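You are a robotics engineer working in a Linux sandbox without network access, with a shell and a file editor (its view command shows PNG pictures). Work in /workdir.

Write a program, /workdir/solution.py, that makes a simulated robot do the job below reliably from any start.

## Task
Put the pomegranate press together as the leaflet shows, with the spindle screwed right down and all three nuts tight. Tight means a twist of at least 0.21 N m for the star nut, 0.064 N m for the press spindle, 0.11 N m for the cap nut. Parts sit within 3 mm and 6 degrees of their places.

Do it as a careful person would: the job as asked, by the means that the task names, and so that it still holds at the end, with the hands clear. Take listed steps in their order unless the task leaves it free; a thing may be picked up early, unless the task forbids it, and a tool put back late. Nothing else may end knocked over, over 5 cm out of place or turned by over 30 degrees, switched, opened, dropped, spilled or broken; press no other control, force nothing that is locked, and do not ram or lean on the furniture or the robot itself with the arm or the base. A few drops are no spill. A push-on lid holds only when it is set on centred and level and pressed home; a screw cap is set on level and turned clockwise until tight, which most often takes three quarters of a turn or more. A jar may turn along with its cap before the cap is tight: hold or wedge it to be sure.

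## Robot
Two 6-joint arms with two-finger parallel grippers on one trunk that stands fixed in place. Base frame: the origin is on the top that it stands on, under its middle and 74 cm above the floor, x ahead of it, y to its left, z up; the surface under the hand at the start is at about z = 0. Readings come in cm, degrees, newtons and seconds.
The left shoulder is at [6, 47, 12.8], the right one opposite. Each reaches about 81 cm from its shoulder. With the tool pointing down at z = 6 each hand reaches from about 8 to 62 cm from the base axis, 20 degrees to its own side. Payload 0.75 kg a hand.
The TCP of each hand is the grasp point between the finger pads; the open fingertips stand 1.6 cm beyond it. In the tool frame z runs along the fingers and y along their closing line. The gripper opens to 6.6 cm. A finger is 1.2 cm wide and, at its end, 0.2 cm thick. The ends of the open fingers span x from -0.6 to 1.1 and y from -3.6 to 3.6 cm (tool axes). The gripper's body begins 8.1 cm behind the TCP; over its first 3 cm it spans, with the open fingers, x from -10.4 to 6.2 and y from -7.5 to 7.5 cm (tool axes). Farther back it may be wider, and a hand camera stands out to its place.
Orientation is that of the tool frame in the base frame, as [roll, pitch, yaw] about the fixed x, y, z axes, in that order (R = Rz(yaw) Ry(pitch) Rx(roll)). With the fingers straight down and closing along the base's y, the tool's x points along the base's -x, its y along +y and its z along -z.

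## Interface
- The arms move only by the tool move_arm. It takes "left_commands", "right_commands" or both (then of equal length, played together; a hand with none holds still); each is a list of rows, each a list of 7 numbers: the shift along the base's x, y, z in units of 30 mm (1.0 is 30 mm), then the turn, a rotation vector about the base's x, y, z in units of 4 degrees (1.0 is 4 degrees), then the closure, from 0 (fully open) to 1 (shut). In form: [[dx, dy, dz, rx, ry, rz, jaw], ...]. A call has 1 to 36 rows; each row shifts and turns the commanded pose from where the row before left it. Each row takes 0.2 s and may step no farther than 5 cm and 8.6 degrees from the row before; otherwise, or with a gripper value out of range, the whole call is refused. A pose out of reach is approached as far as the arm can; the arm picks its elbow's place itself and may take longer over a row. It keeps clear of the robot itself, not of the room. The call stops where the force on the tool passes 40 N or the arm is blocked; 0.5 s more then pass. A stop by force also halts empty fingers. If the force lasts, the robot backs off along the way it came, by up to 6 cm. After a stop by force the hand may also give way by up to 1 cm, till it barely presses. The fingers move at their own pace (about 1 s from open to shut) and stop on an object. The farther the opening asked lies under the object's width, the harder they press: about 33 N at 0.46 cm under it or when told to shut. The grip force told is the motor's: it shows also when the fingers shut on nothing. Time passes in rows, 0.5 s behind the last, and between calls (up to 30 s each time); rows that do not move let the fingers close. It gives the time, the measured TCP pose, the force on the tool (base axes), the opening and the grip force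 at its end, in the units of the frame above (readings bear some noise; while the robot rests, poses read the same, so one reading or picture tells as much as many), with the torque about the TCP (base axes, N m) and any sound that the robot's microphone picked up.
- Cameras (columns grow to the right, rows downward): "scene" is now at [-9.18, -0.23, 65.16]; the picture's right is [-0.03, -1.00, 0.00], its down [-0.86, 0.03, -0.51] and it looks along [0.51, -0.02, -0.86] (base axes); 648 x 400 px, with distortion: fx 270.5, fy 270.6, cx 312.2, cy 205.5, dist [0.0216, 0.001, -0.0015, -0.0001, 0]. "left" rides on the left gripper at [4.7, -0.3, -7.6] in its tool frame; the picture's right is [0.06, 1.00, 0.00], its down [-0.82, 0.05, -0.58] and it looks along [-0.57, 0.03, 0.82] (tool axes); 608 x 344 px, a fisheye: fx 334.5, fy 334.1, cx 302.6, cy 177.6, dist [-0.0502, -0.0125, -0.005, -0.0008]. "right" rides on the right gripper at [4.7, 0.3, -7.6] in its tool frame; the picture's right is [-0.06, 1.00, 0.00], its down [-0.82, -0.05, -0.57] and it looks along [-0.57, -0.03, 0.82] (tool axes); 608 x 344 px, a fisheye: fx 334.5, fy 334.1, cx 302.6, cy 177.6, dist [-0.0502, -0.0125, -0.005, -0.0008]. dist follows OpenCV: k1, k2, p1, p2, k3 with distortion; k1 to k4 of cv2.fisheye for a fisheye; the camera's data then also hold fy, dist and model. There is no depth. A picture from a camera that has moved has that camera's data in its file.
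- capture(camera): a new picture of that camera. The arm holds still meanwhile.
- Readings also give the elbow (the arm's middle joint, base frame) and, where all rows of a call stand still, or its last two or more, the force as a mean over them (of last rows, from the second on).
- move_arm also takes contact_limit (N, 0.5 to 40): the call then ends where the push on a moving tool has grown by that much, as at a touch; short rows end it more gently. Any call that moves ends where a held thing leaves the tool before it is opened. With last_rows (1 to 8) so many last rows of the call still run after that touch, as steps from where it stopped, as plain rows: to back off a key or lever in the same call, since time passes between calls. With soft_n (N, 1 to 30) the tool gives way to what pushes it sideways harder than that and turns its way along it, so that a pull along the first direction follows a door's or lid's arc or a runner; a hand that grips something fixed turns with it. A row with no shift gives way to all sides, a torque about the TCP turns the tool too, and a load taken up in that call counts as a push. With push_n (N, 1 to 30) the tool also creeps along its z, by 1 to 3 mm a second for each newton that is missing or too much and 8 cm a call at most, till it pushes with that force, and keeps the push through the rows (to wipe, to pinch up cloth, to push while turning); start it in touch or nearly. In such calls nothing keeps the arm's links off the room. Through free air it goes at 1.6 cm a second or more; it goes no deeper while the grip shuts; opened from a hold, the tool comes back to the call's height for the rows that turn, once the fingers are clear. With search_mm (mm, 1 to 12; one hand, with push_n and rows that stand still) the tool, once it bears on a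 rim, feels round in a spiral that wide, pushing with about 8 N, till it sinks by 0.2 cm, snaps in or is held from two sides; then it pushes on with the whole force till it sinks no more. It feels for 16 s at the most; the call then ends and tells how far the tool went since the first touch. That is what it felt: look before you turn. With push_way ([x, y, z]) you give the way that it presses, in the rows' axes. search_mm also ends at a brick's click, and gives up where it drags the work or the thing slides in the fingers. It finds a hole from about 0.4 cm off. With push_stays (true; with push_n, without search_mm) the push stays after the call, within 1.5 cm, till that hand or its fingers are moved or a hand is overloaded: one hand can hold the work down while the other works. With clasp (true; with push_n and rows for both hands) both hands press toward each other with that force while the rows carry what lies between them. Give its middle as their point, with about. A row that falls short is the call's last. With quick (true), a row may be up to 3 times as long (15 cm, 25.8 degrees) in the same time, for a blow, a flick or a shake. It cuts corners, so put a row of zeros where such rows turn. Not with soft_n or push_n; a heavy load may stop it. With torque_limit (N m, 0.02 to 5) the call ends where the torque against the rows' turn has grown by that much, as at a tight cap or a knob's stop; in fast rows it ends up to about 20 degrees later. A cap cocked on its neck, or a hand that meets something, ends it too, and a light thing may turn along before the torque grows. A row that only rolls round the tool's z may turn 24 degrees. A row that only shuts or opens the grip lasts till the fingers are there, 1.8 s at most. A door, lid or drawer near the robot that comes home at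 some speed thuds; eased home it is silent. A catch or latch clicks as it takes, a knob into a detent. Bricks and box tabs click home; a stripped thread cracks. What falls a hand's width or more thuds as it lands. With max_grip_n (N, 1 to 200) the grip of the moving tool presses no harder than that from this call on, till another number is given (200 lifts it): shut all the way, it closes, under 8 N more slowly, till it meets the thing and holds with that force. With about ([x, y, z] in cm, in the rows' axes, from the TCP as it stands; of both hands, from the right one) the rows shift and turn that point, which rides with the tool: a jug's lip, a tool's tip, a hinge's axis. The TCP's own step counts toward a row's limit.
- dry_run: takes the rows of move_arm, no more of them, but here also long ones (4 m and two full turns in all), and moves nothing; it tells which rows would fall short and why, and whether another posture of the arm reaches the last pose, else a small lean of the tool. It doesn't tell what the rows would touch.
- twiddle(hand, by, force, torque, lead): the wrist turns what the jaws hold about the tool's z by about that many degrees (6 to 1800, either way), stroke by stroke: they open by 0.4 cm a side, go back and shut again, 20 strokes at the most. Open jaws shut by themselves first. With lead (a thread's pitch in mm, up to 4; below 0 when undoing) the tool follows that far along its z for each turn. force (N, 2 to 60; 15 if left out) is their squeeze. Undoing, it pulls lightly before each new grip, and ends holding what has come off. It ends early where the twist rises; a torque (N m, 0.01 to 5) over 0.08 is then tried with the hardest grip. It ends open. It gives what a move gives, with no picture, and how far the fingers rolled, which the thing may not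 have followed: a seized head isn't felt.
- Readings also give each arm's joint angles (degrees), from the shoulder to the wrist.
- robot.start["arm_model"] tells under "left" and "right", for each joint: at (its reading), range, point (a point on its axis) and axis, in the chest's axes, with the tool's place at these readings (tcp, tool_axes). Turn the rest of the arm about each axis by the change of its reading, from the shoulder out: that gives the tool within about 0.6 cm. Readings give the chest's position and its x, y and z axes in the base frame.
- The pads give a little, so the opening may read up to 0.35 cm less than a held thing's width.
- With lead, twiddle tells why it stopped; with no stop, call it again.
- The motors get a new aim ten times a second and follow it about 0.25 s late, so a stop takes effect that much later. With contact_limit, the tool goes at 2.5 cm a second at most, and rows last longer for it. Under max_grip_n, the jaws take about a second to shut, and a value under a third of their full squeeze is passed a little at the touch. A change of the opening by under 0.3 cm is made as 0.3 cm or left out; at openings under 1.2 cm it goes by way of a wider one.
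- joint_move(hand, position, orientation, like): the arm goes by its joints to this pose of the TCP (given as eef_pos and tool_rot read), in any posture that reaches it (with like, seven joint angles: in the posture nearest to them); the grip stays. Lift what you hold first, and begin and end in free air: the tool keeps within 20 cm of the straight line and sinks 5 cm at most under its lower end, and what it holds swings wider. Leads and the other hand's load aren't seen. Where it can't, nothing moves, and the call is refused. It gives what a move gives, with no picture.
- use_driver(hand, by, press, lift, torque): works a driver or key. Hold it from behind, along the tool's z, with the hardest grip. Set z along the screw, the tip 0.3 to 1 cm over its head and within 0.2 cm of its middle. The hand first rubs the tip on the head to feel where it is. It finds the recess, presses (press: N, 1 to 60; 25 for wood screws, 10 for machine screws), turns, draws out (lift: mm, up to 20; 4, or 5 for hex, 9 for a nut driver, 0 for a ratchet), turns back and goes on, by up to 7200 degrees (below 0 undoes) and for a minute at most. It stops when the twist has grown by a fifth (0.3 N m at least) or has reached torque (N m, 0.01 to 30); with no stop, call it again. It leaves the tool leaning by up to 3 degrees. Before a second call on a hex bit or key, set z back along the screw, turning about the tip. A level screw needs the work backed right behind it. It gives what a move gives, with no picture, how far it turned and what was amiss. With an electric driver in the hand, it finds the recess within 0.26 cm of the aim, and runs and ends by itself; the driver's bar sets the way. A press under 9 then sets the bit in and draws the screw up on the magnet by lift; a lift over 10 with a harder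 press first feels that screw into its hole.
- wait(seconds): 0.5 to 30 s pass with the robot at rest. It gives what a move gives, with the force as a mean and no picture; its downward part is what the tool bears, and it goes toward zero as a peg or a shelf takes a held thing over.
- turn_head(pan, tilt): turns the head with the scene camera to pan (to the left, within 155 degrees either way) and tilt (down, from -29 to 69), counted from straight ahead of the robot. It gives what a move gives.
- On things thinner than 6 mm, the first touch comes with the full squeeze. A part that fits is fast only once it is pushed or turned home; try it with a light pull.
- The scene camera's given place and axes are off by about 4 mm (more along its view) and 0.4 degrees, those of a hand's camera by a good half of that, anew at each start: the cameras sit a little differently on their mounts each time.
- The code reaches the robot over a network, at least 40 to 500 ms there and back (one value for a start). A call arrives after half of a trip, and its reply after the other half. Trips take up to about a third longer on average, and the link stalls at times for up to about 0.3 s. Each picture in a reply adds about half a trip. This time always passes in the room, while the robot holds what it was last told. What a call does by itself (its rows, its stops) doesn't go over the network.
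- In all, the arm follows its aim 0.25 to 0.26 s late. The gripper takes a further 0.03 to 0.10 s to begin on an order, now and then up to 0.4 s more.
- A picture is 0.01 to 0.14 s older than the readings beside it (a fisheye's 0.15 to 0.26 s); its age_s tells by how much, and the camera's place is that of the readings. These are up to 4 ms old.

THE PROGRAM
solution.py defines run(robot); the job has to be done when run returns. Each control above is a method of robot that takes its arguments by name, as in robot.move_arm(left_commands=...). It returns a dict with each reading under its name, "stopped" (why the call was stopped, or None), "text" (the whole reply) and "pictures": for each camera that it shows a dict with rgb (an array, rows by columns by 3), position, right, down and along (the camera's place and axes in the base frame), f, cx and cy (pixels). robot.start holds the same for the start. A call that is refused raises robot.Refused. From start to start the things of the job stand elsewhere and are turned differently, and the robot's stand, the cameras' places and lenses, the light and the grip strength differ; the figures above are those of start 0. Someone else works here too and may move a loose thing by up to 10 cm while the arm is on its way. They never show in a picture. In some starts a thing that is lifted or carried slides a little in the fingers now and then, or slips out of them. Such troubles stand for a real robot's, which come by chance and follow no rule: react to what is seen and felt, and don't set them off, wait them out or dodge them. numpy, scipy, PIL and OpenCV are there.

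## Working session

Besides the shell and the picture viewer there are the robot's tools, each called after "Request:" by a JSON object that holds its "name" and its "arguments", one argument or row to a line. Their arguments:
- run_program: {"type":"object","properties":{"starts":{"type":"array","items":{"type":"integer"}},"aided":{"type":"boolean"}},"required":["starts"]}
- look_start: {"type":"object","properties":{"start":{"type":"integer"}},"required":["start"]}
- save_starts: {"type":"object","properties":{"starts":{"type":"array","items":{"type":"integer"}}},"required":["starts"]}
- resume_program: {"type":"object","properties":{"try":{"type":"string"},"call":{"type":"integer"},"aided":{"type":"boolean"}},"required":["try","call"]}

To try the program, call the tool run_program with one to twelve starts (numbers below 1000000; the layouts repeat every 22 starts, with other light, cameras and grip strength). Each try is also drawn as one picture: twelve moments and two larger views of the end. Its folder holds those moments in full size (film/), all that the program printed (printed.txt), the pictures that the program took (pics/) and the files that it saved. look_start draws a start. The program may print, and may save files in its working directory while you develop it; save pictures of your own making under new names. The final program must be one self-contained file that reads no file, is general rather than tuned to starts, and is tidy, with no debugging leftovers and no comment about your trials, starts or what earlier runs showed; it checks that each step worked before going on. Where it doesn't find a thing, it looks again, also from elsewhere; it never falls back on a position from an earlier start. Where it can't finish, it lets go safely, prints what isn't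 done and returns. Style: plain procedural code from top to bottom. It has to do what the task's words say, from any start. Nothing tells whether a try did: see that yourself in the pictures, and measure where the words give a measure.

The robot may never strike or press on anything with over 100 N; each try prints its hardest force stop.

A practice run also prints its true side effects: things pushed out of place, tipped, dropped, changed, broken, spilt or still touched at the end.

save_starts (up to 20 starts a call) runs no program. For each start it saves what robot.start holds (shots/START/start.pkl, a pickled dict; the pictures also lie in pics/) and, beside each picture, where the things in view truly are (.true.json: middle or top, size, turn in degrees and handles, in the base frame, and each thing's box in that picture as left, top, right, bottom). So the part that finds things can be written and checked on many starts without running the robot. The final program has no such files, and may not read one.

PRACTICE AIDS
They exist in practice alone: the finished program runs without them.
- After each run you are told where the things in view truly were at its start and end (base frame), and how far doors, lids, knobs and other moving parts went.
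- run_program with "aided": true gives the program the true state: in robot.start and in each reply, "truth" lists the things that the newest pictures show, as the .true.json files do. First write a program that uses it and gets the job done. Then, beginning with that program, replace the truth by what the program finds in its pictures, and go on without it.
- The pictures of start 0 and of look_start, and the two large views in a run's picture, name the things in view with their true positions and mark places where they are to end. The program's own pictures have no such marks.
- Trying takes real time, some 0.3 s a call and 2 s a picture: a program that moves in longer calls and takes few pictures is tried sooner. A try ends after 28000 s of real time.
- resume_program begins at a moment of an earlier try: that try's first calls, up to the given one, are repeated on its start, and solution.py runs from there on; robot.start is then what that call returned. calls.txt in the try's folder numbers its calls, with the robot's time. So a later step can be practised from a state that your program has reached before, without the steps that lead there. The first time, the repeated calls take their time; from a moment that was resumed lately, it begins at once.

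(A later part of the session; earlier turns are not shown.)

```bash
cd /workdir; cat src/i_find.py
```

```text
from h_look import *
from scipy.ndimage import binary_fill_holes, maximum_filter
# ---------------------------------------------------------------- finding things on the table

CELL = 0.3
TABLE = np.stack(np.meshgrid(np.arange(-4, 74, CELL), np.arange(-75, 52, CELL), [0.0], indexing="ij"), -1)[:, :, 0]


def look(colour, level, turns=(0,), rest=np.eye(4), least=0.19, sure=0.19, perch=0.0):
    """colour: (low, high) of brightness, redness and yellowness against the table's; level: the height of the outline;
    rest: how it lies; least: the score that counts as a find; sure: the match that bears it out from close by;
    perch: the height of things that it may lie on."""
    return Record(low=np.array(colour[0]), high=np.array(colour[1]), level=level, turns=turns, rest=rest, least=least,
                  sure=sure, perch=perch)


RED = (-1.6, 0.3, -0.5), (0.3, 1.4, -0.1)
STEEL = (-1.2, -0.25, -0.35), (0.7, -0.08, -0.12)
PALE = (-0.5, -0.25, -0.35), (0.7, -0.06, -0.08)
SHINY = (-1.2, -0.25, -0.4), (1.0, -0.05, -0.08)
WHITE = (0.12, -0.25, -0.35), (0.9, -0.08, -0.12)
DARK = (-1.8, -0.25, -0.4), (-0.45, -0.04, -0.08)
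BROWN = (-1.3, 0.06, -0.08), (-0.45, 0.25, 0.15)
SHADED = (-1.1, -0.08, -0.12), (-0.4, 0.05, 0.1)
GOLD = (-1.2, -0.05, 0.22), (0.7, 0.4, 2.0)
WOOD = (-0.5, -0.04, -0.06), (0.4, 0.05, 0.12)
ALL_ROUND = range(0, 360, 15)
LYING_SPINDLE = pose((0, 0, 1.3)) @ nod(90) @ pose((0, 0, -5))
LOOKS = {
    "base": look(RED, 1.3, ALL_ROUND),
    "leaflet": look(PALE, 0, (-4, 4), least=0.1),
    "rack": look(BROWN, 0.8, ALL_ROUND),
    "bar": look(RED, 1.3, range(0, 180, 10), sure=0.28),
    "pan": look(STEEL, 0.8, ALL_ROUND),
    "grip": look(RED, 1.0),
    "basket": look(SHADED, 5.5),
    "disc": look(WHITE, 1.0, sure=0.28),
    "plunger": look(DARK, 0.45),
    "catcher": look(STEEL, 2.0, sure=0.23),
    "cup": look(PALE, 4.0, sure=0.23),
    "star": look(DARK, 1.2, sure=0.23),
    "cap": look(GOLD, 0.9, sure=0.23),
    "spindle": look(SHINY, 1.3, rest=LYING_SPINDLE, least=0.12),
    "washer": look(GOLD, 0.2, sure=0.23, perch=1.5),
    "tube": look(SHINY, 0.8, range(0, 180, 15), pose((0, 0, 0.8)) @ nod(90) @ pose((0, 0, -4.55))),
}
LARGE = ("base", "leaflet", "rack", "bar", "pan")
TIPS_TO = {"cup": 90, "catcher": 56, "basket": 90, "plunger": 110, "star": 42, "cap": 90}
ANY_TURN = {"star": (-20, 0, 20), "grip": range(-40, 41, 10), "spindle": (-30, 0, 30)}


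def tints(view):
    """Brightness, redness and yellowness of each pixel, as logarithms and against those of the wooden table."""
    if not hasattr(view, "tints"):
        r, g, b = np.moveaxis(np.log(view.light) / GAMMA, -1, 0)
        raw = np.stack([g, r - g, g - b], -1)
        pixels = pixels_of(view, TABLE[::3, ::3])
        some = sample(raw, pixels[in_picture(view.lens, pixels)])
        wood = some[np.all(np.abs(some - (4.9, 0.23, 0.35)) < (0.7, 0.11, 0.14), axis=1)]
        wood = wood[wood[:, 0] > np.median(wood[:, 0]) - 0.25] if len(wood) else np.array([(4.9, 0.23, 0.35)])
        view.tints = (raw - np.median(wood, 0)).astype(np.float32)
        for _ in range(2):
            bare = likeness(view, *WOOD)[::4, ::4, None]
            drift = cv2.GaussianBlur(view.tints[::4, ::4] * bare, (0, 0), 6) / (cv2.GaussianBlur(bare, (0, 0), 6)[..., None] + 0.05)
            view.tints -= cv2.resize(drift, tuple(view.lens.size))
    return view.tints


def likeness(view, low, high):
    """From 0 to 1, how well each pixel lies within these tints."""
    beyond = np.maximum(np.maximum(low - tints(view), tints(view) - high), 0) / (0.12, 0.04, 0.05)
    return np.exp(-0.5 * (beyond ** 2).sum(-1)).astype(np.float32)


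def shows(view, pixels):
    return in_picture(view.lens, pixels, 0) & (True if view.mask is None else sample(view.mask, pixels) < 0.5)


def from_above(view, image, level):
    """An image of this view as seen from above at one height."""
    pixels = pixels_of(view, TABLE + UP * level)
    return sample(image, pixels) * shows(view, pixels)


def on_floor(view, pixels):
    """The points of the table's plane that these pixels show."""
    camera = world(view.camera)
    rays = pixel_rays(view.lens, pixels) @ camera[:3, :3].T
    return (camera[:3, 3] + rays * camera[2, 3] / np.maximum(-rays[:, 2:], 0.01)).reshape(pixels.shape[:-1] + (3,))


def table_edge(view):
    """Where the wooden table ends on the right."""
    wood = from_above(view, likeness(view, *WOOD), 0)[(TABLE[:, 0, 0] > 26) & (TABLE[:, 0, 0] < 66)]
    return float(TABLE[0, np.argmax(wood.mean(0) > 0.4), 1])


def wall_foot(view, edge):
    """How far ahead the table and the counter beside it meet the wall."""
    ground = lattice((65, 80), (edge - 14, edge + 20), (0, 0), 0.25).reshape(-1, 61, 3)
    strip = cv2.GaussianBlur(sample(tints(view), pixels_of(view, ground)), (0, 0), 2)
    change = np.abs(np.gradient(strip[..., 1:], axis=1)).sum(-1)
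    return float(ground[0, np.argmax(np.minimum(change, 0.025).mean(0)), 0])


def middle_of(shape, T):
    corners = apply(T, shape.corners)
    return (corners.max(0) + corners.min(0)) / 2


def outline_filter(shape, T):
    """Weights that reward a colour within the shape's outline from above and punish it just outside."""
    half = int(norm(apply(T, shape.corners)[:, :2]).max() / CELL) + 6
    x, y = np.mgrid[-half:half + 1, -half:half + 1] * CELL
    eye, back = UP * 900, inv(T)
    rays = (np.stack([x, y, 0 * x], -1).reshape(-1, 3) - eye) @ T[:3, :3]
    inside = binary_fill_holes(first_hit(shape, apply(back, eye), rays).reshape(x.shape) < 9)
    around = maximum_filter(inside, 9) & ~maximum_filter(inside, 3)
    return (inside / inside.sum() - 0.8 * around / around.sum()).astype(np.float32)


def coloured_places(job, view, kind, hidden):
    """Poses at which the view has a patch with the colour and the outline of this kind of thing, the best first."""
    spec = LOOKS[kind]
    like, open_ = likeness(view, spec.low, spec.high), 1 - hidden.astype(np.float32)
    guessed = cv2.GaussianBlur(like * open_, (0, 0), 2) / (cv2.GaussianBlur(open_, (0, 0), 2) + 0.05)
    image = from_above(view, np.where(hidden, guessed, like), spec.level)
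    weights = outline_filter(SHAPES[kind], spec.rest)
    centre, size = ((len(weights) - 1) / 2,) * 2, weights.shape
    scores = np.array([cv2.filter2D(image, -1, cv2.warpAffine(weights, cv2.getRotationMatrix2D(centre, turn, 1), size),
                                    borderType=cv2.BORDER_CONSTANT) for turn in spec.turns])
    on_table = (TABLE[..., 1] > job.edge - 1) & (TABLE[..., 0] < job.wall - 3)
    peaks = np.argwhere((scores == maximum_filter(scores, (3, 11, 11), mode="wrap")) & (scores > 0.15) & on_table)
    peaks = sorted(map(tuple, peaks), key=lambda peak: -scores[peak])[:40]
    return [flat(*TABLE[i, j], spec.turns[k]) @ spec.rest for k, i, j in peaks]


def match_on_table(view, thing, T, solids, radius, turns=(0,)):
    """Slides and turns a thing from the pose T till it fits the view. Gives the match and the pose."""
    turn = 0 if thing.kind in ROUND and tilt_of(T) < 20 else 10
    leeway = (0.4, 3, 3) if thing.fallen else (0.1, 0.3, 0.3)
    spot = frame(pose(middle_of(thing.shape, T)), (radius, radius, *leeway, turn))
    body = frame(inv(spot.T) @ T, parent=spot, shape=thing.shape)
    body.name = thing.name  #DBG
    return search(view, spot, [body], solids, radius, turns), world(body)


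def resting(shape, T, xy, height=0.0):
    """The shape turned like T, with its middle over xy and its lowest point at this height."""
    return shifted(T, np.r_[xy - middle_of(shape, T)[:2], height - apply(T, shape.corners)[:, 2].min()])


def match_fallen(view, thing, T, solids, radius):
    """The same for a part that has fallen. It may lie on something low, lean on it or have tipped over."""
    shape, spec, xy = thing.shape, LOOKS[thing.kind], middle_of(thing.shape, T)[:2]
    turns, below = ANY_TURN.get(thing.kind, spec.turns), heights_round(T, shape, solids)
    found = [match_on_table(view, thing, resting(shape, spec.rest, xy, height), solids, radius, turns)
             for height in {0.0, max(below[below < 2])}]
    level = spin(yaw_of(best_of(found)[1] @ inv(spec.rest))) @ spec.rest
    poses = [(spin(way) @ nod(tilt) @ spin(-way) @ level, ANY_TURN.get(thing.kind, (0,)))
             for way in range(0, 360, 60) for tilt in (10, 22) if below.any()]
    poses += [(nod(TIPS_TO[thing.kind]), ALL_ROUND)] if thing.kind in TIPS_TO else []
    for T, turns in poses:
        match, T = match_on_table(view, thing, resting(shape, T, xy), solids, radius, turns)
        found.append((0.9 * match, T))
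    return best_of(found)


def silhouette(view, solids, pixels):
    """How far off the solids are met behind these pixels; inf where none is."""
    camera = world(view.camera)
    rays, depth = pixel_rays(view.lens, pixels) @ camera[:3, :3].T, np.full(len(pixels), np.inf)
    for solid in solids:
        back = inv(world(solid))
        depth = np.minimum(depth, first_hit(solid.shape, apply(back, camera[:3, 3]), rays @ back[:3, :3].T))
    return depth


def hidden_by(view, solids):
    """The pixels that show these solids."""
    pixels = np.stack(np.meshgrid(*(np.arange(0.5, size, 2) for size in view.lens.size)), -1)
    met = silhouette(view, solids, pixels.reshape(-1, 2)).reshape(pixels.shape[:2]) < np.inf
    return np.kron(met, np.ones((2, 2), bool))


def robot_solids():
    return [frame(pose((x, y, 0)), shape=turned([(r + 1, 0), (r + 1, min(top, 20)), (0, min(top, 20))], []))
            for x, y, r, top in ROBOT_POSTS]


def colour_match(view, kind, T, solids, edge):
    """From 0 to 1, how well a thing at T has its own colour within its outline and bare table around it.

    A standing tube mirrors its surroundings and has no colour of its own."""
    if kind == "tube" and tilt_of(T) < 20:
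        return 0.9
    corners = pixels_of(view, apply(T, SHAPES[kind].corners))
    low, high = corners.min(0), corners.max(0)
    step = max(0.7, np.sqrt(np.prod(high - low)) / 40)
    grid = np.stack(np.meshgrid(*(np.arange(a - 7 * step, b + 7 * step, step) for a, b in zip(low, high))), -1)
    own, others = (silhouette(view, bodies, grid.reshape(-1, 2)).reshape(grid.shape[:2])
                   for bodies in ([frame(T, shape=SHAPES[kind])], solids))
    inside, shown = binary_fill_holes(own < np.inf), shows(view, grid)
    around = maximum_filter(inside, 13) & ~maximum_filter(inside, 5) & shown & (others == np.inf)
    around &= on_floor(view, grid)[..., 1] > edge + 1
    seen = inside & shown & (others >= own)
    coloured = sample(likeness(view, LOOKS[kind].low, LOOKS[kind].high), grid)[seen].sum() / max(seen.sum(), 0.5 * inside.sum(), 1)
    bare = (sample(likeness(view, *WOOD), grid)[around].sum() + 8) / (around.sum() + 10)
    return float(coloured * bare)


def is_loose(thing):
    return thing.parent is None


def height_under(T, shape, others):
    """The height of the other things at the middle of a shape at T."""
    x, y, _ = middle_of(shape, T)
    return max([top for other in others for px, py, radius, top in posts_of(other) if np.hypot(x - px, y - py) < radius] + [0])


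def heights_round(T, shape, others):
    """The heights of the table and of the other things within a shape's span round its place."""
    middle = middle_of(shape, T)
    span = norm(apply(T, shape.corners)[:, :2] - middle[:2]).max() + 1
    posts = np.array([(*middle[:2], 0, 0)] + [post for other in others for post in posts_of(other)])
    return posts[norm(posts[:, :2] - middle[:2]) - posts[:, 2] < span, 3]


def round_axis(radius, heights, angles=(0,)):
    """Places along an axis, across it and toward the eye."""
    return [(z, radius * np.sin(angle), radius * np.cos(angle)) for z in heights for angle in angles]


FLUTES = round_axis(1.3, np.linspace(-0.75, 0.7, 4), np.linspace(-0.75, 0.75, 6))
BESIDE_FLUTES = round_axis(1.3, (-1.35, 1.35), (-0.75, -0.55, 0.55, 0.75)) + round_axis(1.75, (-0.6, 0.5), (-1.57, 1.57))
SHAFT = round_axis(0.5, np.linspace(-4.65, -1.25, 9), (-0.4, 0.4))
BESIDE_SHAFT = round_axis(0.95, np.linspace(-4.5, -1.7, 4), (-1.57, 1.57)) + round_axis(0, (-5.5, -5.7, -5.9))
HEAD, BEYOND_HEAD = round_axis(0.25, (1.4, 1.9, 2.5, 2.9)), round_axis(0.3, (3.7, 4.1, 4.5))


def grain(view):
    """Each pixel's squared slopes in brightness (xx, xy, yy), and how much it looks like bright steel."""
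    if not hasattr(view, "grain"):
        gx, gy = (cv2.Sobel(np.log(view.rgb.mean(-1) + 20), -1, dx, 1 - dx) / 8 for dx in (1, 0))
        view.grain = np.dstack([cv2.GaussianBlur(np.dstack([gx * gx, gx * gy, gy * gy]), (0, 0), 1.3), likeness(view, *SHINY)])
    return view.grain


def spindle_scores(view, places):
    """How well the view shows a lying spindle with its collar at each x, y, z and heading.

    It mirrors the table, so its outline is faint; but its collar is fluted, and its thread ribbed and grey."""
    axis = np.c_[np.cos(np.radians(places[:, 3])), np.sin(np.radians(places[:, 3])), np.zeros(len(places))]
    across = unit(np.cross(axis, world(view.camera)[:3, 3] - places[:, :3]))

    def shown(probes, fluted=False):
        points = places[:, None, :3] + np.array(probes) @ np.stack([axis, across, np.cross(across, axis)], 1)
        pixels = pixels_of(view, points)
        dx, dy = np.moveaxis(unit(pixels_of(view, points + 0.05 * axis[:, None]) - pixels), -1, 0)
        xx, xy, yy, grey = np.moveaxis(sample(grain(view), pixels), -1, 0)
        along = np.maximum(xx * dx ** 2 + 2 * xy * dx * dy + yy * dy ** 2, 0)
        along, athwart = np.sqrt(along), np.sqrt(np.maximum(xx + yy - along, 0))
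        stripes = np.maximum(athwart - along if fluted else along - athwart / 2, 0) ** 2
        stripes, seen = stripes / (stripes + 0.0009), shows(view, pixels)
        return ((stripes if fluted else 0.6 * stripes + 0.4 * grey) * seen).sum(1) / np.maximum(seen.sum(1), 0.7 * len(probes))

    collar = shown(FLUTES, True) - 0.8 * shown(BESIDE_FLUTES, True)
    ends = shown(SHAFT) - 0.8 * shown(BESIDE_SHAFT) + 0.4 * (shown(HEAD) - shown(BEYOND_HEAD))
    return np.sqrt(np.maximum(collar, 0) * np.maximum(ends, 0))


def spot_spindle(job, view, spots):
    """The best score and pose for a spindle that lies with its collar near one of these spots, maybe on the rack."""
    rack = job.things["rack"]
    places = np.c_[spots, np.zeros(len(spots))][:, None] + np.outer(ALL_ROUND, (0, 0, 0, 1))
    near = np.array(list(itertools.product((-1, 0, 1), (-1, 0, 1), (0,), range(-32, 33, 16))))
    for step, keep in ((0.25, 12), (0.12, 4), (0.06, 1), (0, 1)):
        places = places.reshape(-1, 4)
        on_rack = np.all(np.abs(apply(inv(rack.T), places[:, :3])[:, :2] + (0.5, 0)) < (12.4, 3.4), axis=1) & rack.seen
        places[:, 2] = 1.3 + 0.78 * on_rack
        scores = np.concatenate([spindle_scores(view, some) for some in np.array_split(places, len(places) // 8000 + 1)])
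        places = places[np.argsort(-scores)[:keep], None] + near * step
    x, y, z, heading = places[0, 0]
    return float(scores.max()), flat(x, y, z - 1.3, heading) @ LYING_SPINDLE


def lying_spindle(job, view, thing, solids):
    """Looks for the lying spindle wherever the table right under the camera is in plain view."""
    spots, eye = TABLE[::2, ::2].reshape(-1, 3), world(view.camera)[:3, 3]
    keep = (spots[:, 1] > job.edge) & (norm(spots - eye) < min(38, 1.35 * eye[2]))
    for x, y, radius, *_ in ROBOT_POSTS + [(*place[:2], 1.5) for place in thing.not_at]:
        keep &= norm(spots[:, :2] - (x, y)) > radius + 1
    pixels = pixels_of(view, spots[keep, None] + np.c_[circle(1.6, 6), np.full(6, 1.7)])
    plain = shows(view, pixels) & (sample(hidden_by(view, solids + robot_solids()).astype(np.float32), pixels) < 0.5)
    return spot_spindle(job, view, spots[keep][plain.all(1)]) if plain.all(1).any() else (0.0, thing.T)


def sightings(job, view, thing, solids, hidden):
    """Where the view may show the thing, as (score, pose), the likeliest first."""
    spec, rack, found, poses = LOOKS[thing.kind], job.things["rack"], [], []
    if thing.kind == "spindle":
        score, T = lying_spindle(job, view, thing, [other for other in solids if other is not rack])
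        found += [(score / 3, T)] * (score > 0.42)
    else:
        poses = [(T, height_under(T, thing.shape, solids)) for T in coloured_places(job, view, thing.kind, hidden)]
        poses = [raised(T, height) for T, height in poses if height <= spec.perch][:7]
    racked = [rack.T @ pose(place) for place in RACK_PLACES.get(thing.kind, []) if rack.seen]
    poses += [T for T in racked if not height_under(T, thing.shape, [other for other in solids if other is not rack])]
    turns = (-5, 5) if len(spec.turns) > 1 else ANY_TURN.get(thing.kind, (0,))
    for T in poses:
        match, T = match_on_table(view, thing, T, solids, 9 if thing.kind == "leaflet" else 1.2, turns)
        if not any(norm((middle_of(thing.shape, T) - place)[:2]) < 1.2 for place in thing.not_at):
            home = rack if thing.kind in RACK_PLACES else job.things["base"]
            far = norm(T[:3, 3] - home.T[:3, 3]) / 65 * (home.seen and thing.kind not in LARGE)
            found.append((match * colour_match(view, thing.kind, T, solids, job.edge) / (1 + 2 * far ** 4), T))
    return sorted(found, key=lambda sighting: -sighting[0])


def stock_rack(job):
    """Puts the tubes and washers that have not left the rack on their places there."""
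    rack = job.things["rack"]
    for kind in ("tube", "washer"):
        for number, place in enumerate(RACK_PLACES[kind], 1):
            thing = job.things[f"{kind} {number}"]
            if thing.racked:
                thing.T, thing.seen = rack.T @ pose(place), rack.seen


def note_place(thing, T):
    """Takes over where a thing is seen, unless it still lies where it was measured from close by."""
    if not (thing.seen and thing.measured and norm((T - thing.T)[:2, 3]) < 2.5):
        thing.T, thing.seen, thing.measured = T, True, False


def assign(job, view, things):
    """Gives each of these things the sighting that suits all of them best, if there is one."""
    solids = [other for other in job.things.values() if other.seen and not any(other is thing for thing in things)]
    hidden = hidden_by(view, solids)
    seen = {thing.kind: sightings(job, view, thing, solids, hidden) for thing in things}
    places, options = [], {}
    for row, thing in enumerate(things):
        spec = LOOKS[thing.kind]
        for score, T in seen[thing.kind][::-1]:
            ray = unit(np.r_[middle_of(thing.shape, T)[:2], spec.level] - world(view.camera)[:3, 3])
            column = next((k for k, place in enumerate(places) if norm(place - ray) < 0.028), len(places))
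            places[column:column + 1] = [ray]
            if score > spec.least:
                options[row, column] = score * (1.5 if thing.seen and norm((T - thing.T)[:2, 3]) < 2 else 1), T
    job.scores = {things[r].name: round(s, 2) for (r, c), (s, _) in sorted(options.items(), key=lambda o: o[1][0])}  #DBG
    worth = np.zeros((len(things), len(places) + len(things)))
    for key, (score, _) in options.items():
        worth[key] = score
    for key in zip(*linear_sum_assignment(-worth)):
        if key in options:
            note_place(things[key[0]], options[key][1])


def map_clutter(job, view):
    """Posts over all that is neither bare table nor a known thing, as high as the head's view allows it to be."""
    known = [thing for thing in job.things.values() if thing.seen] + robot_solids()
    strange = (likeness(view, *WOOD) < 0.1) & ~maximum_filter(binary_fill_holes(hidden_by(view, known)), 9)
    strange = cv2.morphologyEx(strange.astype(np.float32), cv2.MORPH_OPEN, np.ones((3, 3)))
    ground = lattice((0, 70), (job.edge + 3, 58), (0, 0), 1.5)
    filled = np.array([sample(strange, pixels_of(view, ground + UP * z)) > 0.4 for z in range(27)])
    heights = np.cumprod(filled, axis=0).sum(0)
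    job.clutter = [(x, y, 1.1, top if top > 24 else min(top + 1, 9)) for (x, y, _), top in zip(ground, heights) if top]
    job.clutter += [(x, job.edge - 17, 6, 14) for x in range(14, 75, 6)]


def head_view(job, pan=0):
    command(job, "turn_head", pan=pan, tilt=56)
    picture = job.robot.capture(camera="scene")["pictures"]["scene"]
    return make_view(picture, frame(shifted(camera_pose(picture), job.head_shift)))


def follow_base(job, view, radius, turns):
    """Finds the base, with the parts on it, near its last place. Gives the match."""
    base = job.things["base"]
    base.prior, base.sigma = base.T, np.array([radius, radius, 0.1, 0.3, 0.3, 10])
    match = search(view, base, with_parts(job, base), [], radius, turns)
    base.T, base.sigma = flat(*base.T[:2, 3], 0, yaw_of(base.T)), np.zeros(6)
    return match


def survey(job, view):
    """Finds what is on the table in a picture of the head's camera."""
    solids, job.edge = [], table_edge(view)
    job.wall = wall_foot(view, job.edge) - 1
    for kind in LARGE:
        thing = job.things[kind]
        if kind == "base" and thing.seen:
            follow_base(job, view, 11, range(-24, 25, 6))
        elif is_loose(thing) and not (kind == "leaflet" and thing.seen):
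            for score, T in sightings(job, view, thing, solids, hidden_by(view, solids))[:1]:
                if score > LOOKS[kind].least:
                    note_place(thing, T)
        if is_loose(thing) and thing.seen:
            solids += with_parts(job, thing)
    stock_rack(job)
    assign(job, view, [thing for thing in job.things.values()
                       if is_loose(thing) and not thing.racked and thing.kind not in LARGE + ("spindle",)])
    map_clutter(job, view)


def lose_sight(thing):
    thing.not_at.append(middle_of(thing.shape, thing.T))
    thing.seen, thing.racked = False, thing.racked and len(thing.not_at) < 2
    return Trouble(f"the {thing.name} is not where it was seen")


def is_lying_spindle(thing):
    return thing.kind == "spindle" and thing.seen and tilt_of(thing.T) > 45


def measure_spindle(job, arm, thing):
    """Looks straight down on the lying spindle, and on the rack if that is beside it. Faint finds count if they agree."""
    rack, middle = job.things["rack"], middle_of(thing.shape, thing.T)
    finds = [(0.5, thing.T)] * thing.measured
    for distance in (16, 20, 14):
        bring_camera(job, arm, middle, distance, tool_pose(middle, bearing(middle - SHOULDER[arm.side]), -30))
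        view = hand_view(job, arm)
        if rack.seen and norm(middle - rack.T[:3, 3]) < 14:
            match, T = match_on_table(view, rack, rack.T, [], 1.5, (-2, 2))
            print('  rack', round(match, 2), as_six(inv(rack.T) @ T))  #DBG
            rack.T = flat(*T[:2, 3], 0, yaw_of(T)) if match > 0.3 else rack.T
            stock_rack(job)
        score, T = spot_spindle(job, view, middle + lattice((-4, 4), (-4, 4), (0, 0), 0.5))
        print('  spindle', round(score, 2), middle_of(thing.shape, T), round(bearing(T[:3, 2])))  #DBG
        support = [other for other, U in finds if norm(as_six(inv(T) @ U) / np.repeat((0.7, 12), 3)) < 1]
        if score > 0.53 or score + max(support, default=0) > 0.79:
            thing.T, thing.measured = T, True
            return
        finds.append((score, T))
    raise lose_sight(thing)


def sweep(job, things, count):
    """Looks for things with the hands' cameras, first round the places where they are likeliest."""
    spots = [*lattice((6, 60), (job.edge + 8, 8), (0, 0), 14), *lattice((20, 60), (20, 34), (0, 0), 14)]
    spots += [thing.T[:3, 3] * (1, 1, 0) for thing in things if not thing.seen and thing.T[0, 3] < job.wall]
    for _ in range(count):
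        lost = [thing for thing in things if not thing.seen]
        if not lost or not spots:
            break
        likeliest = lost[0].T[:3, 3] if lost[0].T[0, 3] < job.wall else job.things["rack"].T[:3, 3] + (3, 8, 0)
        spot = spots.pop(int(np.argmin(norm(np.array(spots) - likeliest))))
        arm, other = (job.arms[side] for side in ("left", "right")[::1 if spot[1] > 12 else -1])
        try:
            park(job, other)
            set_gap(job, arm, FULL_GAP)
            bring_camera(job, arm, spot, 27, tool_pose(spot, bearing(spot - SHOULDER[arm.side]), -15))
            assign(job, hand_view(job, arm), lost)
            print('  sweep', [thing.name for thing in lost], job.scores)  #DBG
            for thing in filter(is_lying_spindle, lost):
                measure_spindle(job, arm, thing)
        except Trouble:
            continue
```

```bash
cd /workdir; cat src/k_put.py
```

```text
from j_take import *
# ---------------------------------------------------------------- putting parts on

GOOD_MATCH, POOR_MATCH = 0.3, 0.15
WITH_PLAY = ("cup", "catcher", "disc", "basket", "plunger")
HIDES_BASE = ("pan", "bar", "spindle")
HELD_TURNS = {"pan": (0, -3.5, 3.5), "basket": (0, -3.5, 3.5), "grip": (0, -7, 7, 15), "spindle": (0, -22, 22, 45)}
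EASILY_TIPPED = ("pan", "plunger", "washer", "star", "spindle")
WIDER_SWINGS = (0.22, 0.33, 0.45)
AIMS = [(0, 0, 0), (0, 0, 0)] + [(*xy, 0.8 * (-1) ** k) for k, xy in enumerate(circle(0.19, 6)[[0, 3, 2, 5, 4, 1]])]


def measure_held(job, arm, view, touched=False, solids=()):
    """Fits the held part to a picture. It may sit as before, have slid a little or have swung between the pads."""
    thing, hold, solids = arm.load, arm.load.parent, list(solids)
    start, found, swings, flips = hold.T, [], thing.spec.width < 1, touched and thing.kind == "washer"
    spread = np.array((0.15, 0.12, 0.2, 2, 3, 5) if swings else (0.12, 0.08, 0.2, 1, 3 if flips else 0.7, 20))
    guesses = [(1, start)] + [(0.8, start @ pose(UP * slid)) for slid in (-0.3, -0.6, -0.9, 0.3, 0.6, 0.9)]
    nods = range(-60, 61, 10) if flips else (4, -4, 9, -9, 15, -15) * (swings or touched)
    guesses += [(0.85 if flips else 0.75, start @ nod(swing)) for swing in nods]
    turns = HELD_TURNS.get(thing.kind, (0,))
    for weight, T in guesses:
        for turn, (reaches, leeway) in itertools.product(turns, (((2, 2), 0.15), ((6, 3, 2), 0.5))):
            hold.prior, hold.T, hold.sigma = T @ spin(turn), T @ spin(turn), spread * leeway
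            fit([(view, [thing], solids)], reaches)
            match = agreement(view, [thing], solids)
            found.append((match * weight * np.exp(-norm(as_six(inv(T) @ hold.T) / spread) ** 2 / 16), match, hold.T))
        if best_of(found)[1] > 0.85 * max(thing.held_match, GOOD_MATCH) and not flips:
            break
    for swing in (0, -12, 12, -25, 25):
        if best_of(found)[1] < 0.24:
            hold.prior, hold.T, hold.sigma = start @ nod(swing), start @ nod(swing), np.array((0.4, 0.1, 0.4, 3, 3, 8))
            match = search(view, hold, [thing], solids, 1.0, turns)
            found.append((match * (0.5 if swing else 0.65), match, hold.T))
    _, match, hold.T = best_of(found)
    hold.sigma = np.zeros(6)
    draw(view, [thing], solids, f'{thing.name} {match:.2f}')  #DBG
    print('   held', round(match, 2), len(found), as_six(inv(start) @ hold.T))  #DBG
    return match


def aim_view(view, thing):
    """For a part with one guide, the edges near that guide count most."""
    view.focus = None if thing is None or is_keyed(thing) else apply(thing.holder.T, (*thing.seat[:2], thing.spec.entry))


def measure_base(job, arm, view, radius):
    """Fits the base, with the parts on it, to a picture. Where it fits badly, it may have been pushed aside."""
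    base, found = job.things["base"], []
    start = flat(*base.T[:2, 3], 0, yaw_of(base.T))
    tries = [(radius, (0,), 0.5, 1)] if radius < 0.3 else [(radius, range(-6, 7, 3), 3, 1), (3.0, range(-18, 19, 3), 6, 0.85)]
    aim_view(view, arm.load)
    for reach, turns, turn, weight in tries:
        parts = [frame(part.T, (*[0.12 if part.kind in WITH_PLAY else 0.05] * 2, 0.05, 0, 0, 0.5 * is_keyed(part)), base, part.shape)
                 for part in with_parts(job, base)[1:]]
        base.prior = base.T = start
        base.sigma = np.array([reach, reach, 0.12, 0.25, 0.25, turn])
        match = search(view, base, [base] + parts, [arm.load] if arm.load else [], reach, turns)
        found.append((match * weight * (weight == 1 or match > GOOD_MATCH), match, base.T))
        if match > GOOD_MATCH or tilt_of(world(view.camera)) < 125:
            break
    _, match, base.T = best_of(found)
    base.sigma, view.focus = np.zeros(6), None
    return match


def lined_up(arm, aim=(0, 0, 0)):
    """The tool's pose that has the held part on its seat, with the least turn from how it is now."""
    thing = arm.load
    return thing.holder.T @ flat(*np.add(thing.seat, (*aim[:2], 0)), turn_on_seat(thing) + aim[2]) @ inv(in_hand(arm))


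def height_over(arm, T):
    """How far the held part is above the place that it has with the tool at T."""
    return -miss(arm, T, in_hand(arm)[:3, 3])[2]


def wiggle(job, arm, start, end, radius, twist=0.0):
    """Goes from one pose to another close by while the wrist swings the held part round in a rosette."""
    point, t = in_hand(arm)[:3, 3], np.linspace(0, 1, 64 if radius > 0.2 else 18 if arm.load.kind == "pan" else 32)
    swing, angle = radius * np.sin(np.pi * t) ** 0.7, 0.74 * np.arange(len(t))
    offsets = np.c_[swing * np.cos(angle), swing * np.sin(angle), twist * np.sin(4 * np.pi * t)]
    J = np.array([-miss(arm, hand_pose(arm), point, arm.q + 0.1 * np.eye(6)[j])[[0, 1, 5]] for j in (3, 4, 5)]).T / 0.1
    path = arm.q + np.linspace(fine_step(arm, start, point), fine_step(arm, end, point), len(t))
    path[:, 3:] += np.clip(np.linalg.solve(J, offsets.T).T, -20, 20)
    follow(job, arm, list(path), free=False)


def lower(job, arm, T, height, swings, enough=0.0):
    """Takes the held part down to a height over its place, swinging it round where it catches. False if it stays caught."""
    for radius in swings:
        if radius:
            twist = 7 * radius * (arm.load.kind in ("pan", "bar", "grip"))
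            wiggle(job, arm, raised(T, height_over(arm, T) - 0.05), raised(T, height), radius, twist)
        else:
            slide(job, arm, raised(T, height), 0.4, free=False)
        print('   down', round(height, 2), radius, round(height_over(arm, T), 2), miss(arm, T, in_hand(arm)[:3, 3])[:2], job.reply[arm.side + '_force'])  #DBG
        if height_over(arm, T) < max(enough, max(height, -0.05) + (0.33 if 0 < radius < 0.2 else 0.45)):
            return True
    return False


def carry_over(job, arm, wrist=None):
    """Brings the held part over its seat, if asked with the wrist's roll near some angle."""
    thing = arm.load
    choices = [(score - (0 if wrist is None else abs(motor_angles(arm, T)[5] - wrist) / 60), T)
               for score, T in seat_choices(job, arm, thing, inv(in_hand(arm))) if score > -0.2]
    room = surroundings(job, arm)
    for _, T in sorted(choices, key=lambda choice: -choice[0])[:6]:
        if plan(arm, room, raised(T, thing.hover), 0.9):
            return travel(job, arm, raised(T, thing.hover))
    raise Trouble(f"the {thing.name} can't be brought to its place")


def look_past_load(job, arm, view):
    """A picture from a little aside, where more of the base and its parts show beside the held part."""
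    here, room = hand_pose(arm), surroundings(job, arm)
    bodies = [job.things["bar"]] * 3 * job.things["bar"].done + with_parts(job, arm.load.holder)
    choices = []
    for shift in lattice((-12, 12), (-12, 12), (-6 * arm.load.lying, 0), 3):
        if ease(arm, room, [shifted(here, shift)]) > 1.8:
            moved = [frame(shifted(world(body), -shift), shape=body.shape) for body in bodies if body.kind not in WITH_PLAY]
            shown = sum(len(visible_edges(view, body, [arm.load]).index) for body in moved)
            choices.append((np.log(shown + 20) - 0.025 * norm(shift), shifted(here, shift)))
    if choices:
        approach(job, arm, best_of(choices)[1])
    return hand_view(job, arm)


def line_up(job, arm, aim, touched):
    """Brings the held part just over its guide, off by the aim (x, y, turn). Gives the tool's pose at the seat."""
    thing = arm.load
    view = hand_view(job, arm)
    if measure_held(job, arm, view, touched) < POOR_MATCH or tilt_of(world(thing)) > 28:
        raise Trouble(f"the {thing.name} does not sit in the fingers as it should")
    base = 0 if thing.kind in HIDES_BASE else measure_base(job, arm, view, 0.8)
    for _ in range(2):
        if base < 0.2:
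            view = look_past_load(job, arm, view)
            base = measure_base(job, arm, view, 0.8)
    print('  line up', round(base, 2), as_six(thing.parent.T))  #DBG
    if base < 0.2:
        raise Trouble(f"the place of the {thing.name} is not seen as it should be")
    if norm(miss(arm, lined_up(arm))[:2]) > 1:
        approach(job, arm, raised(lined_up(arm), thing.hover))
    slide(job, arm, raised(lined_up(arm), thing.depth + 0.6), 0.5)
    view = hand_view(job, arm)
    thing.held_match = measure_held(job, arm, view)
    if not is_keyed(thing):
        measure_base(job, arm, view, 0.25)
    debug_truth(job, arm)  #DBG
    T = lined_up(arm, aim)
    settle(job, arm, raised(T, thing.depth + 0.3), in_hand(arm)[:3, 3])
    return T


def stages(thing, down_to):
    """Heights over the seat by which the part is lowered, each with the swing that eases it past an edge there."""
    last, steps = down_to - 0.3, [(thing.depth - 0.7, 0.13)]
    if thing.spec.entry == ROD_TOP:
        steps += [(THREAD_END + 0.3 - thing.seat[2], 0), (THREAD_END - 0.6 - thing.seat[2], 0.16)]
    steps += [(height, 0) for height in np.arange(steps[-1][0] - 1.6, last + 0.5, -1.6)]
    steps = [step for step in steps if step[0] > last + 0.05]
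    return steps + [(last, 0 if steps else 0.13)]


def is_threaded(job, arm):
    """A part that has missed its guide tips or slides between the pads instead of going down."""
    thing = arm.load
    match = measure_held(job, arm, hand_view(job, arm), True, with_parts(job, thing.holder))
    T = inv(thing.holder.T) @ world(thing)
    ends = apply(T, [(x * is_keyed(thing), 0, 0) for x in RODS])[:, 2]
    print('   threaded', round(match, 2), ends - thing.spec.entry, round(tilt_of(T), 1), truly(job, thing))  #DBG
    sunk = thing.spec.entry - ends.max() > (0.45 if thing.kind == "washer" else 0.25)
    level = tilt_of(T) < (5 if is_keyed(thing) else 25 if thing.kind == "washer" else 9)
    return sunk and level and match > 0.4 * thing.held_match and arm.gap > 0.8 * arm.load_gap


def go_down(job, arm, T, down_to):
    """Lowers the part from just over its guide. False if it has missed the guide or stays caught."""
    thing = arm.load
    for count, (height, swing) in enumerate(stages(thing, down_to)):
        if count:
            wider = WIDER_SWINGS[:1] if thing.kind == "washer" else WIDER_SWINGS
        else:
            wider = () if thing.kind in EASILY_TIPPED else WIDER_SWINGS[:2]
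        if not lower(job, arm, T, height, (swing, *wider), 0 if count else (down_to + thing.depth) / 2):
            return False
        if count < 2 and thing.kind in HIDES_BASE + ("washer", "star") and not is_threaded(job, arm):
            return False
    return True


def enter(job, arm, down_to):
    """Threads the held part onto its guide and lowers it to this height over its seat. Gives the seated pose."""
    thing = arm.load
    for attempt, aim in enumerate(AIMS):
        T = line_up(job, arm, aim, attempt > 0)
        if go_down(job, arm, T, down_to):
            return T
        rise(job, arm, thing.hover - height_over(arm, T))
    raise Trouble(f"the {thing.name} does not go into its place")


def centre_on_seat(job, arm, T):
    """Holds a part that has play on its seat just over the middle of that play."""
    point = in_hand(arm)[:3, 3]
    slide(job, arm, raised(T, min(height_over(arm, T), 0.3) + 0.2))
    view = hand_view(job, arm)
    measure_held(job, arm, view, solids=with_parts(job, arm.load.holder))
    measure_base(job, arm, view, 0.25)
    debug_truth(job, arm)  #DBG
    goal = shifted(T, (apply(lined_up(arm), point) - apply(T, point)) * (1, 1, 0))
    settle(job, arm, raised(goal, height_over(arm, T)), point, 0.04)
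    print('   centred', miss(arm, goal, point), (goal - T)[:2, 3])  #DBG


def twist_of(job, arm):
    """The torque against turning clockwise."""
    return -float(np.dot(job.reply[arm.side + "_ft_torque"], hand_pose(arm)[:3, 2]))


def find_square(job, arm):
    """Lowers the grip onto the spindle's square and turns it there till it drops over it."""
    T = enter(job, arm, 1.5)
    slide(job, arm, raised(T, 0.6), 0.4, free=False)
    top = max(height_over(arm, T), 1.15)
    for _ in range(27):
        if height_over(arm, T) < top - 0.3 or twist_of(job, arm) > 0.16:
            break
        before, T = T, T @ in_hand(arm) @ spin(-7) @ inv(in_hand(arm))
        wiggle(job, arm, raised(before, top - 0.6), raised(T, top - 0.7), 0.11)
        print('   keying', round(top, 2), round(height_over(arm, T), 2), round(miss(arm, T)[5], 1), round(twist_of(job, arm), 2))  #DBG
    if not lower(job, arm, lined_up(arm) @ spin(-1), -0.3, (0, *WIDER_SWINGS)):
        raise Trouble("the grip does not go over the square")
    return T


def put_on(job, arm):
    """Puts the held part on the base and lets go of it."""
    thing = arm.load
    if thing.kind == "grip":
        carry_over(job, arm, wrist=-60)
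        T = find_square(job, arm)
    else:
        carry_over(job, arm)
        T = enter(job, arm, thing.spec.slack)
    if thing.kind in WITH_PLAY:
        centre_on_seat(job, arm, T)
    else:
        relax(job, arm)
    put_on_seat(thing)
    arm.load = None
    set_gap(job, arm, min(thing.spec.opening, thing.spec.width + 1.4))
    rise(job, arm, 3)


def shows_plunger(view, plunger, others):
    """The plunger's edges are faint, but its black is easily told from the white disc under it."""
    points = apply(world(plunger), np.c_[np.r_[circle(0.5, 8), circle(1.8, 16)], [5.8] * 8 + [0.45] * 16])
    pixels = pixels_of(view, points)
    pixels = pixels[shows(view, pixels) & unhidden(view, points, others + [plunger])]
    return len(pixels) > 3 and np.median(sample(tints(view), pixels)[:, 0]) < -0.7


def measure_seated(job, arm, thing):
    """Fits the base and a part on it to a new picture. Gives the part's match and its pose on the base."""
    view, found = hand_view(job, arm), []
    thing.parent = None
    if measure_base(job, arm, view, 0.4) > POOR_MATCH:
        for height in (0, 0.6, 1.2):
            body = frame(raised(flat(*thing.seat, yaw_of(thing.T)), height), parent=thing.holder, shape=thing.shape)
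            body.name = thing.name  #DBG
            body.sigma = np.array([0.1, 0.1, 0.4, 1, 1, 0 if thing.kind in ROUND else 10])
            others = [other for other in with_parts(job, thing.holder) if other is not thing]
            match = search(view, body, [body], others, 0.4, ANY_TURN.get(thing.kind, (0,)))
            if thing.kind == "plunger":
                match += 0.1 if shows_plunger(view, body, others) else -0.1
            found.append((match * (1 if height <= thing.spec.slack else 0.8), body.T))
    thing.parent = thing.holder
    print('  seated', *[f'{m:.2f}@{T[2, 3] - thing.seat[2]:.2f}' for m, T in found], best_of(found + [(0, thing.T)])[1][:2, 3] - thing.seat[:2], truly(job, thing))  #DBG
    return best_of(found + [(0, thing.T)])


def check_seated(job, arm, thing):
    """Makes sure, if need be from several sides, that the part is on its seat. If it is not, it counts as loose again."""
    looks, turn = [], yaw_of(thing.T)
    for side in (None, 0, 70, -70):
        if side is not None:
            middle = middle_of(thing.shape, world(thing))
            bring_camera(job, arm, middle, 18, tool_pose(middle, bearing(middle - SHOULDER[arm.side]) + side))
        match, T = measure_seated(job, arm, thing)
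        height = T[2, 3] - thing.seat[2]
        in_place = -0.6 < height < thing.spec.slack + 0.55 and tilt_of(T) < 4
        in_place &= norm(T[:2, 3] - thing.seat[:2]) < 0.45 and not (is_keyed(thing) and abs(wrap(yaw_of(T) - turn)) > 5)
        looks.append((match, T))
        if in_place and match > 0.23:
            thing.T = flat(*thing.seat, turn if is_keyed(thing) else yaw_of(T))
            thing.T = raised(thing.T, max(height, 0) * (thing.kind in THREADS))
            return
    match, T = best_of(looks)
    thing.T, thing.parent, thing.seen = thing.holder.T @ T, None, match > 0.22
    thing.measured, thing.done = thing.seen, False
    raise Trouble(f"the {thing.name} is not on its seat")


# ---------------------------------------------------------------- screwing

STROKE = 150.0
THREADS = {"star": Record(tight=0.21, height=1.85), "spindle": Record(tight=0.064, height=5.8),
           "cap": Record(tight=0.11, height=2.0)}


def upright_over(arm, thing, xy):
    """The tool's pose for turning a screwed part whose axis is at xy on the base."""
    point = (*xy, thing.seat[2] + THREADS[thing.kind].height)
    poses = [thing.holder.T @ tool_pose(point, azimuth) for azimuth in (90, -90)]
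    poses = [(-abs(q[5]), T) for T in poses for q in [motor_angles(arm, T)] if within_limits(q)]
    if not poses:
        raise Trouble(f"the {thing.name} is out of reach")
    return best_of(poses)[1]


def straddle(job, arm, thing):
    """Puts the open fingers round a screwed part, with the wrist's axis on the part's. Gives its height over its seat."""
    set_gap(job, arm, thing.spec.width + 1.5)
    approach(job, arm, raised(upright_over(arm, thing, thing.seat[:2]), 3.5))
    if not arm.aim_known:
        regain_aim(job, arm)
    heights = []
    for height in (1.0, 0.0):
        match, T = measure_seated(job, arm, thing)
        trusted = match > 0.2 and norm(T[:2, 3] - thing.seat[:2]) < 0.35
        goal = raised(upright_over(arm, thing, T[:2, 3] if trusted else thing.seat[:2]), height)
        slide(job, arm, goal, 0.5)
        settle(job, arm, goal, (0, 0, 0.7), 0.05 + 0.1 * height)
        heights += [T[2, 3] - thing.seat[2]] * bool(trusted)
    relax(job, arm)
    return min(heights, default=0.0)


def run_down(job, arm, thing):
    """Turns the part in long strokes till it meets its seat. The light grip slips there before the base can turn."""
    spec = thing.spec
    for _ in range(11):
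        roll(job, arm, -STROKE - arm.q[5])
        close_on(job, arm, thing, spec, 15 / spec.width)
        free = roll(job, arm, STROKE - arm.q[5], torque_limit=0.06)
        print('   stroke', round(arm.q[5]), arm.gap, round(twist_of(job, arm), 2), job.reply[arm.side + '_force'], job.reply[arm.side + '_finger_force'])  #DBG
        set_gap(job, arm, spec.width + 1.1)
        if not free:
            break


def tighten(job, arm, thing, wanted):
    """Turns on in small steps with a hard grip, bearing down so that the base stays put. Gives the twist reached."""
    close_on(job, arm, thing, thing.spec, 200)
    follow(job, arm, [motor_angles(arm, raised(hand_pose(arm), -0.5))], free=False)
    twists, reached = [0.0, 0.0], 0.0
    for step in range(16):
        roll(job, arm, 3)
        twists.append(twist_of(job, arm))
        reached = max(reached, np.mean(twists[-3:]))
        if reached >= wanted or (step > 8 and reached < 0.08):
            break
    print('   tighten', round(reached, 2), np.array(twists[2:]), arm.gap, job.reply[arm.side + '_force'], job.reply[arm.side + '_finger_force'])  #DBG
    relax(job, arm)
    set_gap(job, arm, thing.spec.width + 1.5)
    return reached


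def screw_down(job, arm, thing):
    """Screws a part that rests on its thread right down. The twist aimed at allows for the wrist's own friction."""
    tight, twist, snug = THREADS[thing.kind].tight, 0.0, False
    for _ in range(10):
        height = straddle(job, arm, thing)
        snug = snug and height < 0.4
        if snug:
            twist = tighten(job, arm, thing, tight + 0.1)
        else:
            run_down(job, arm, thing)
        rise(job, arm, 3.5)
        snug = not snug or twist > 0.1
        if twist > tight + 0.075:
            thing.T = flat(*thing.seat, yaw_of(thing.T))
            measure_seated(job, arm, thing)  #DBG
            return
    raise Trouble(f"the {thing.name} does not get tight")
```

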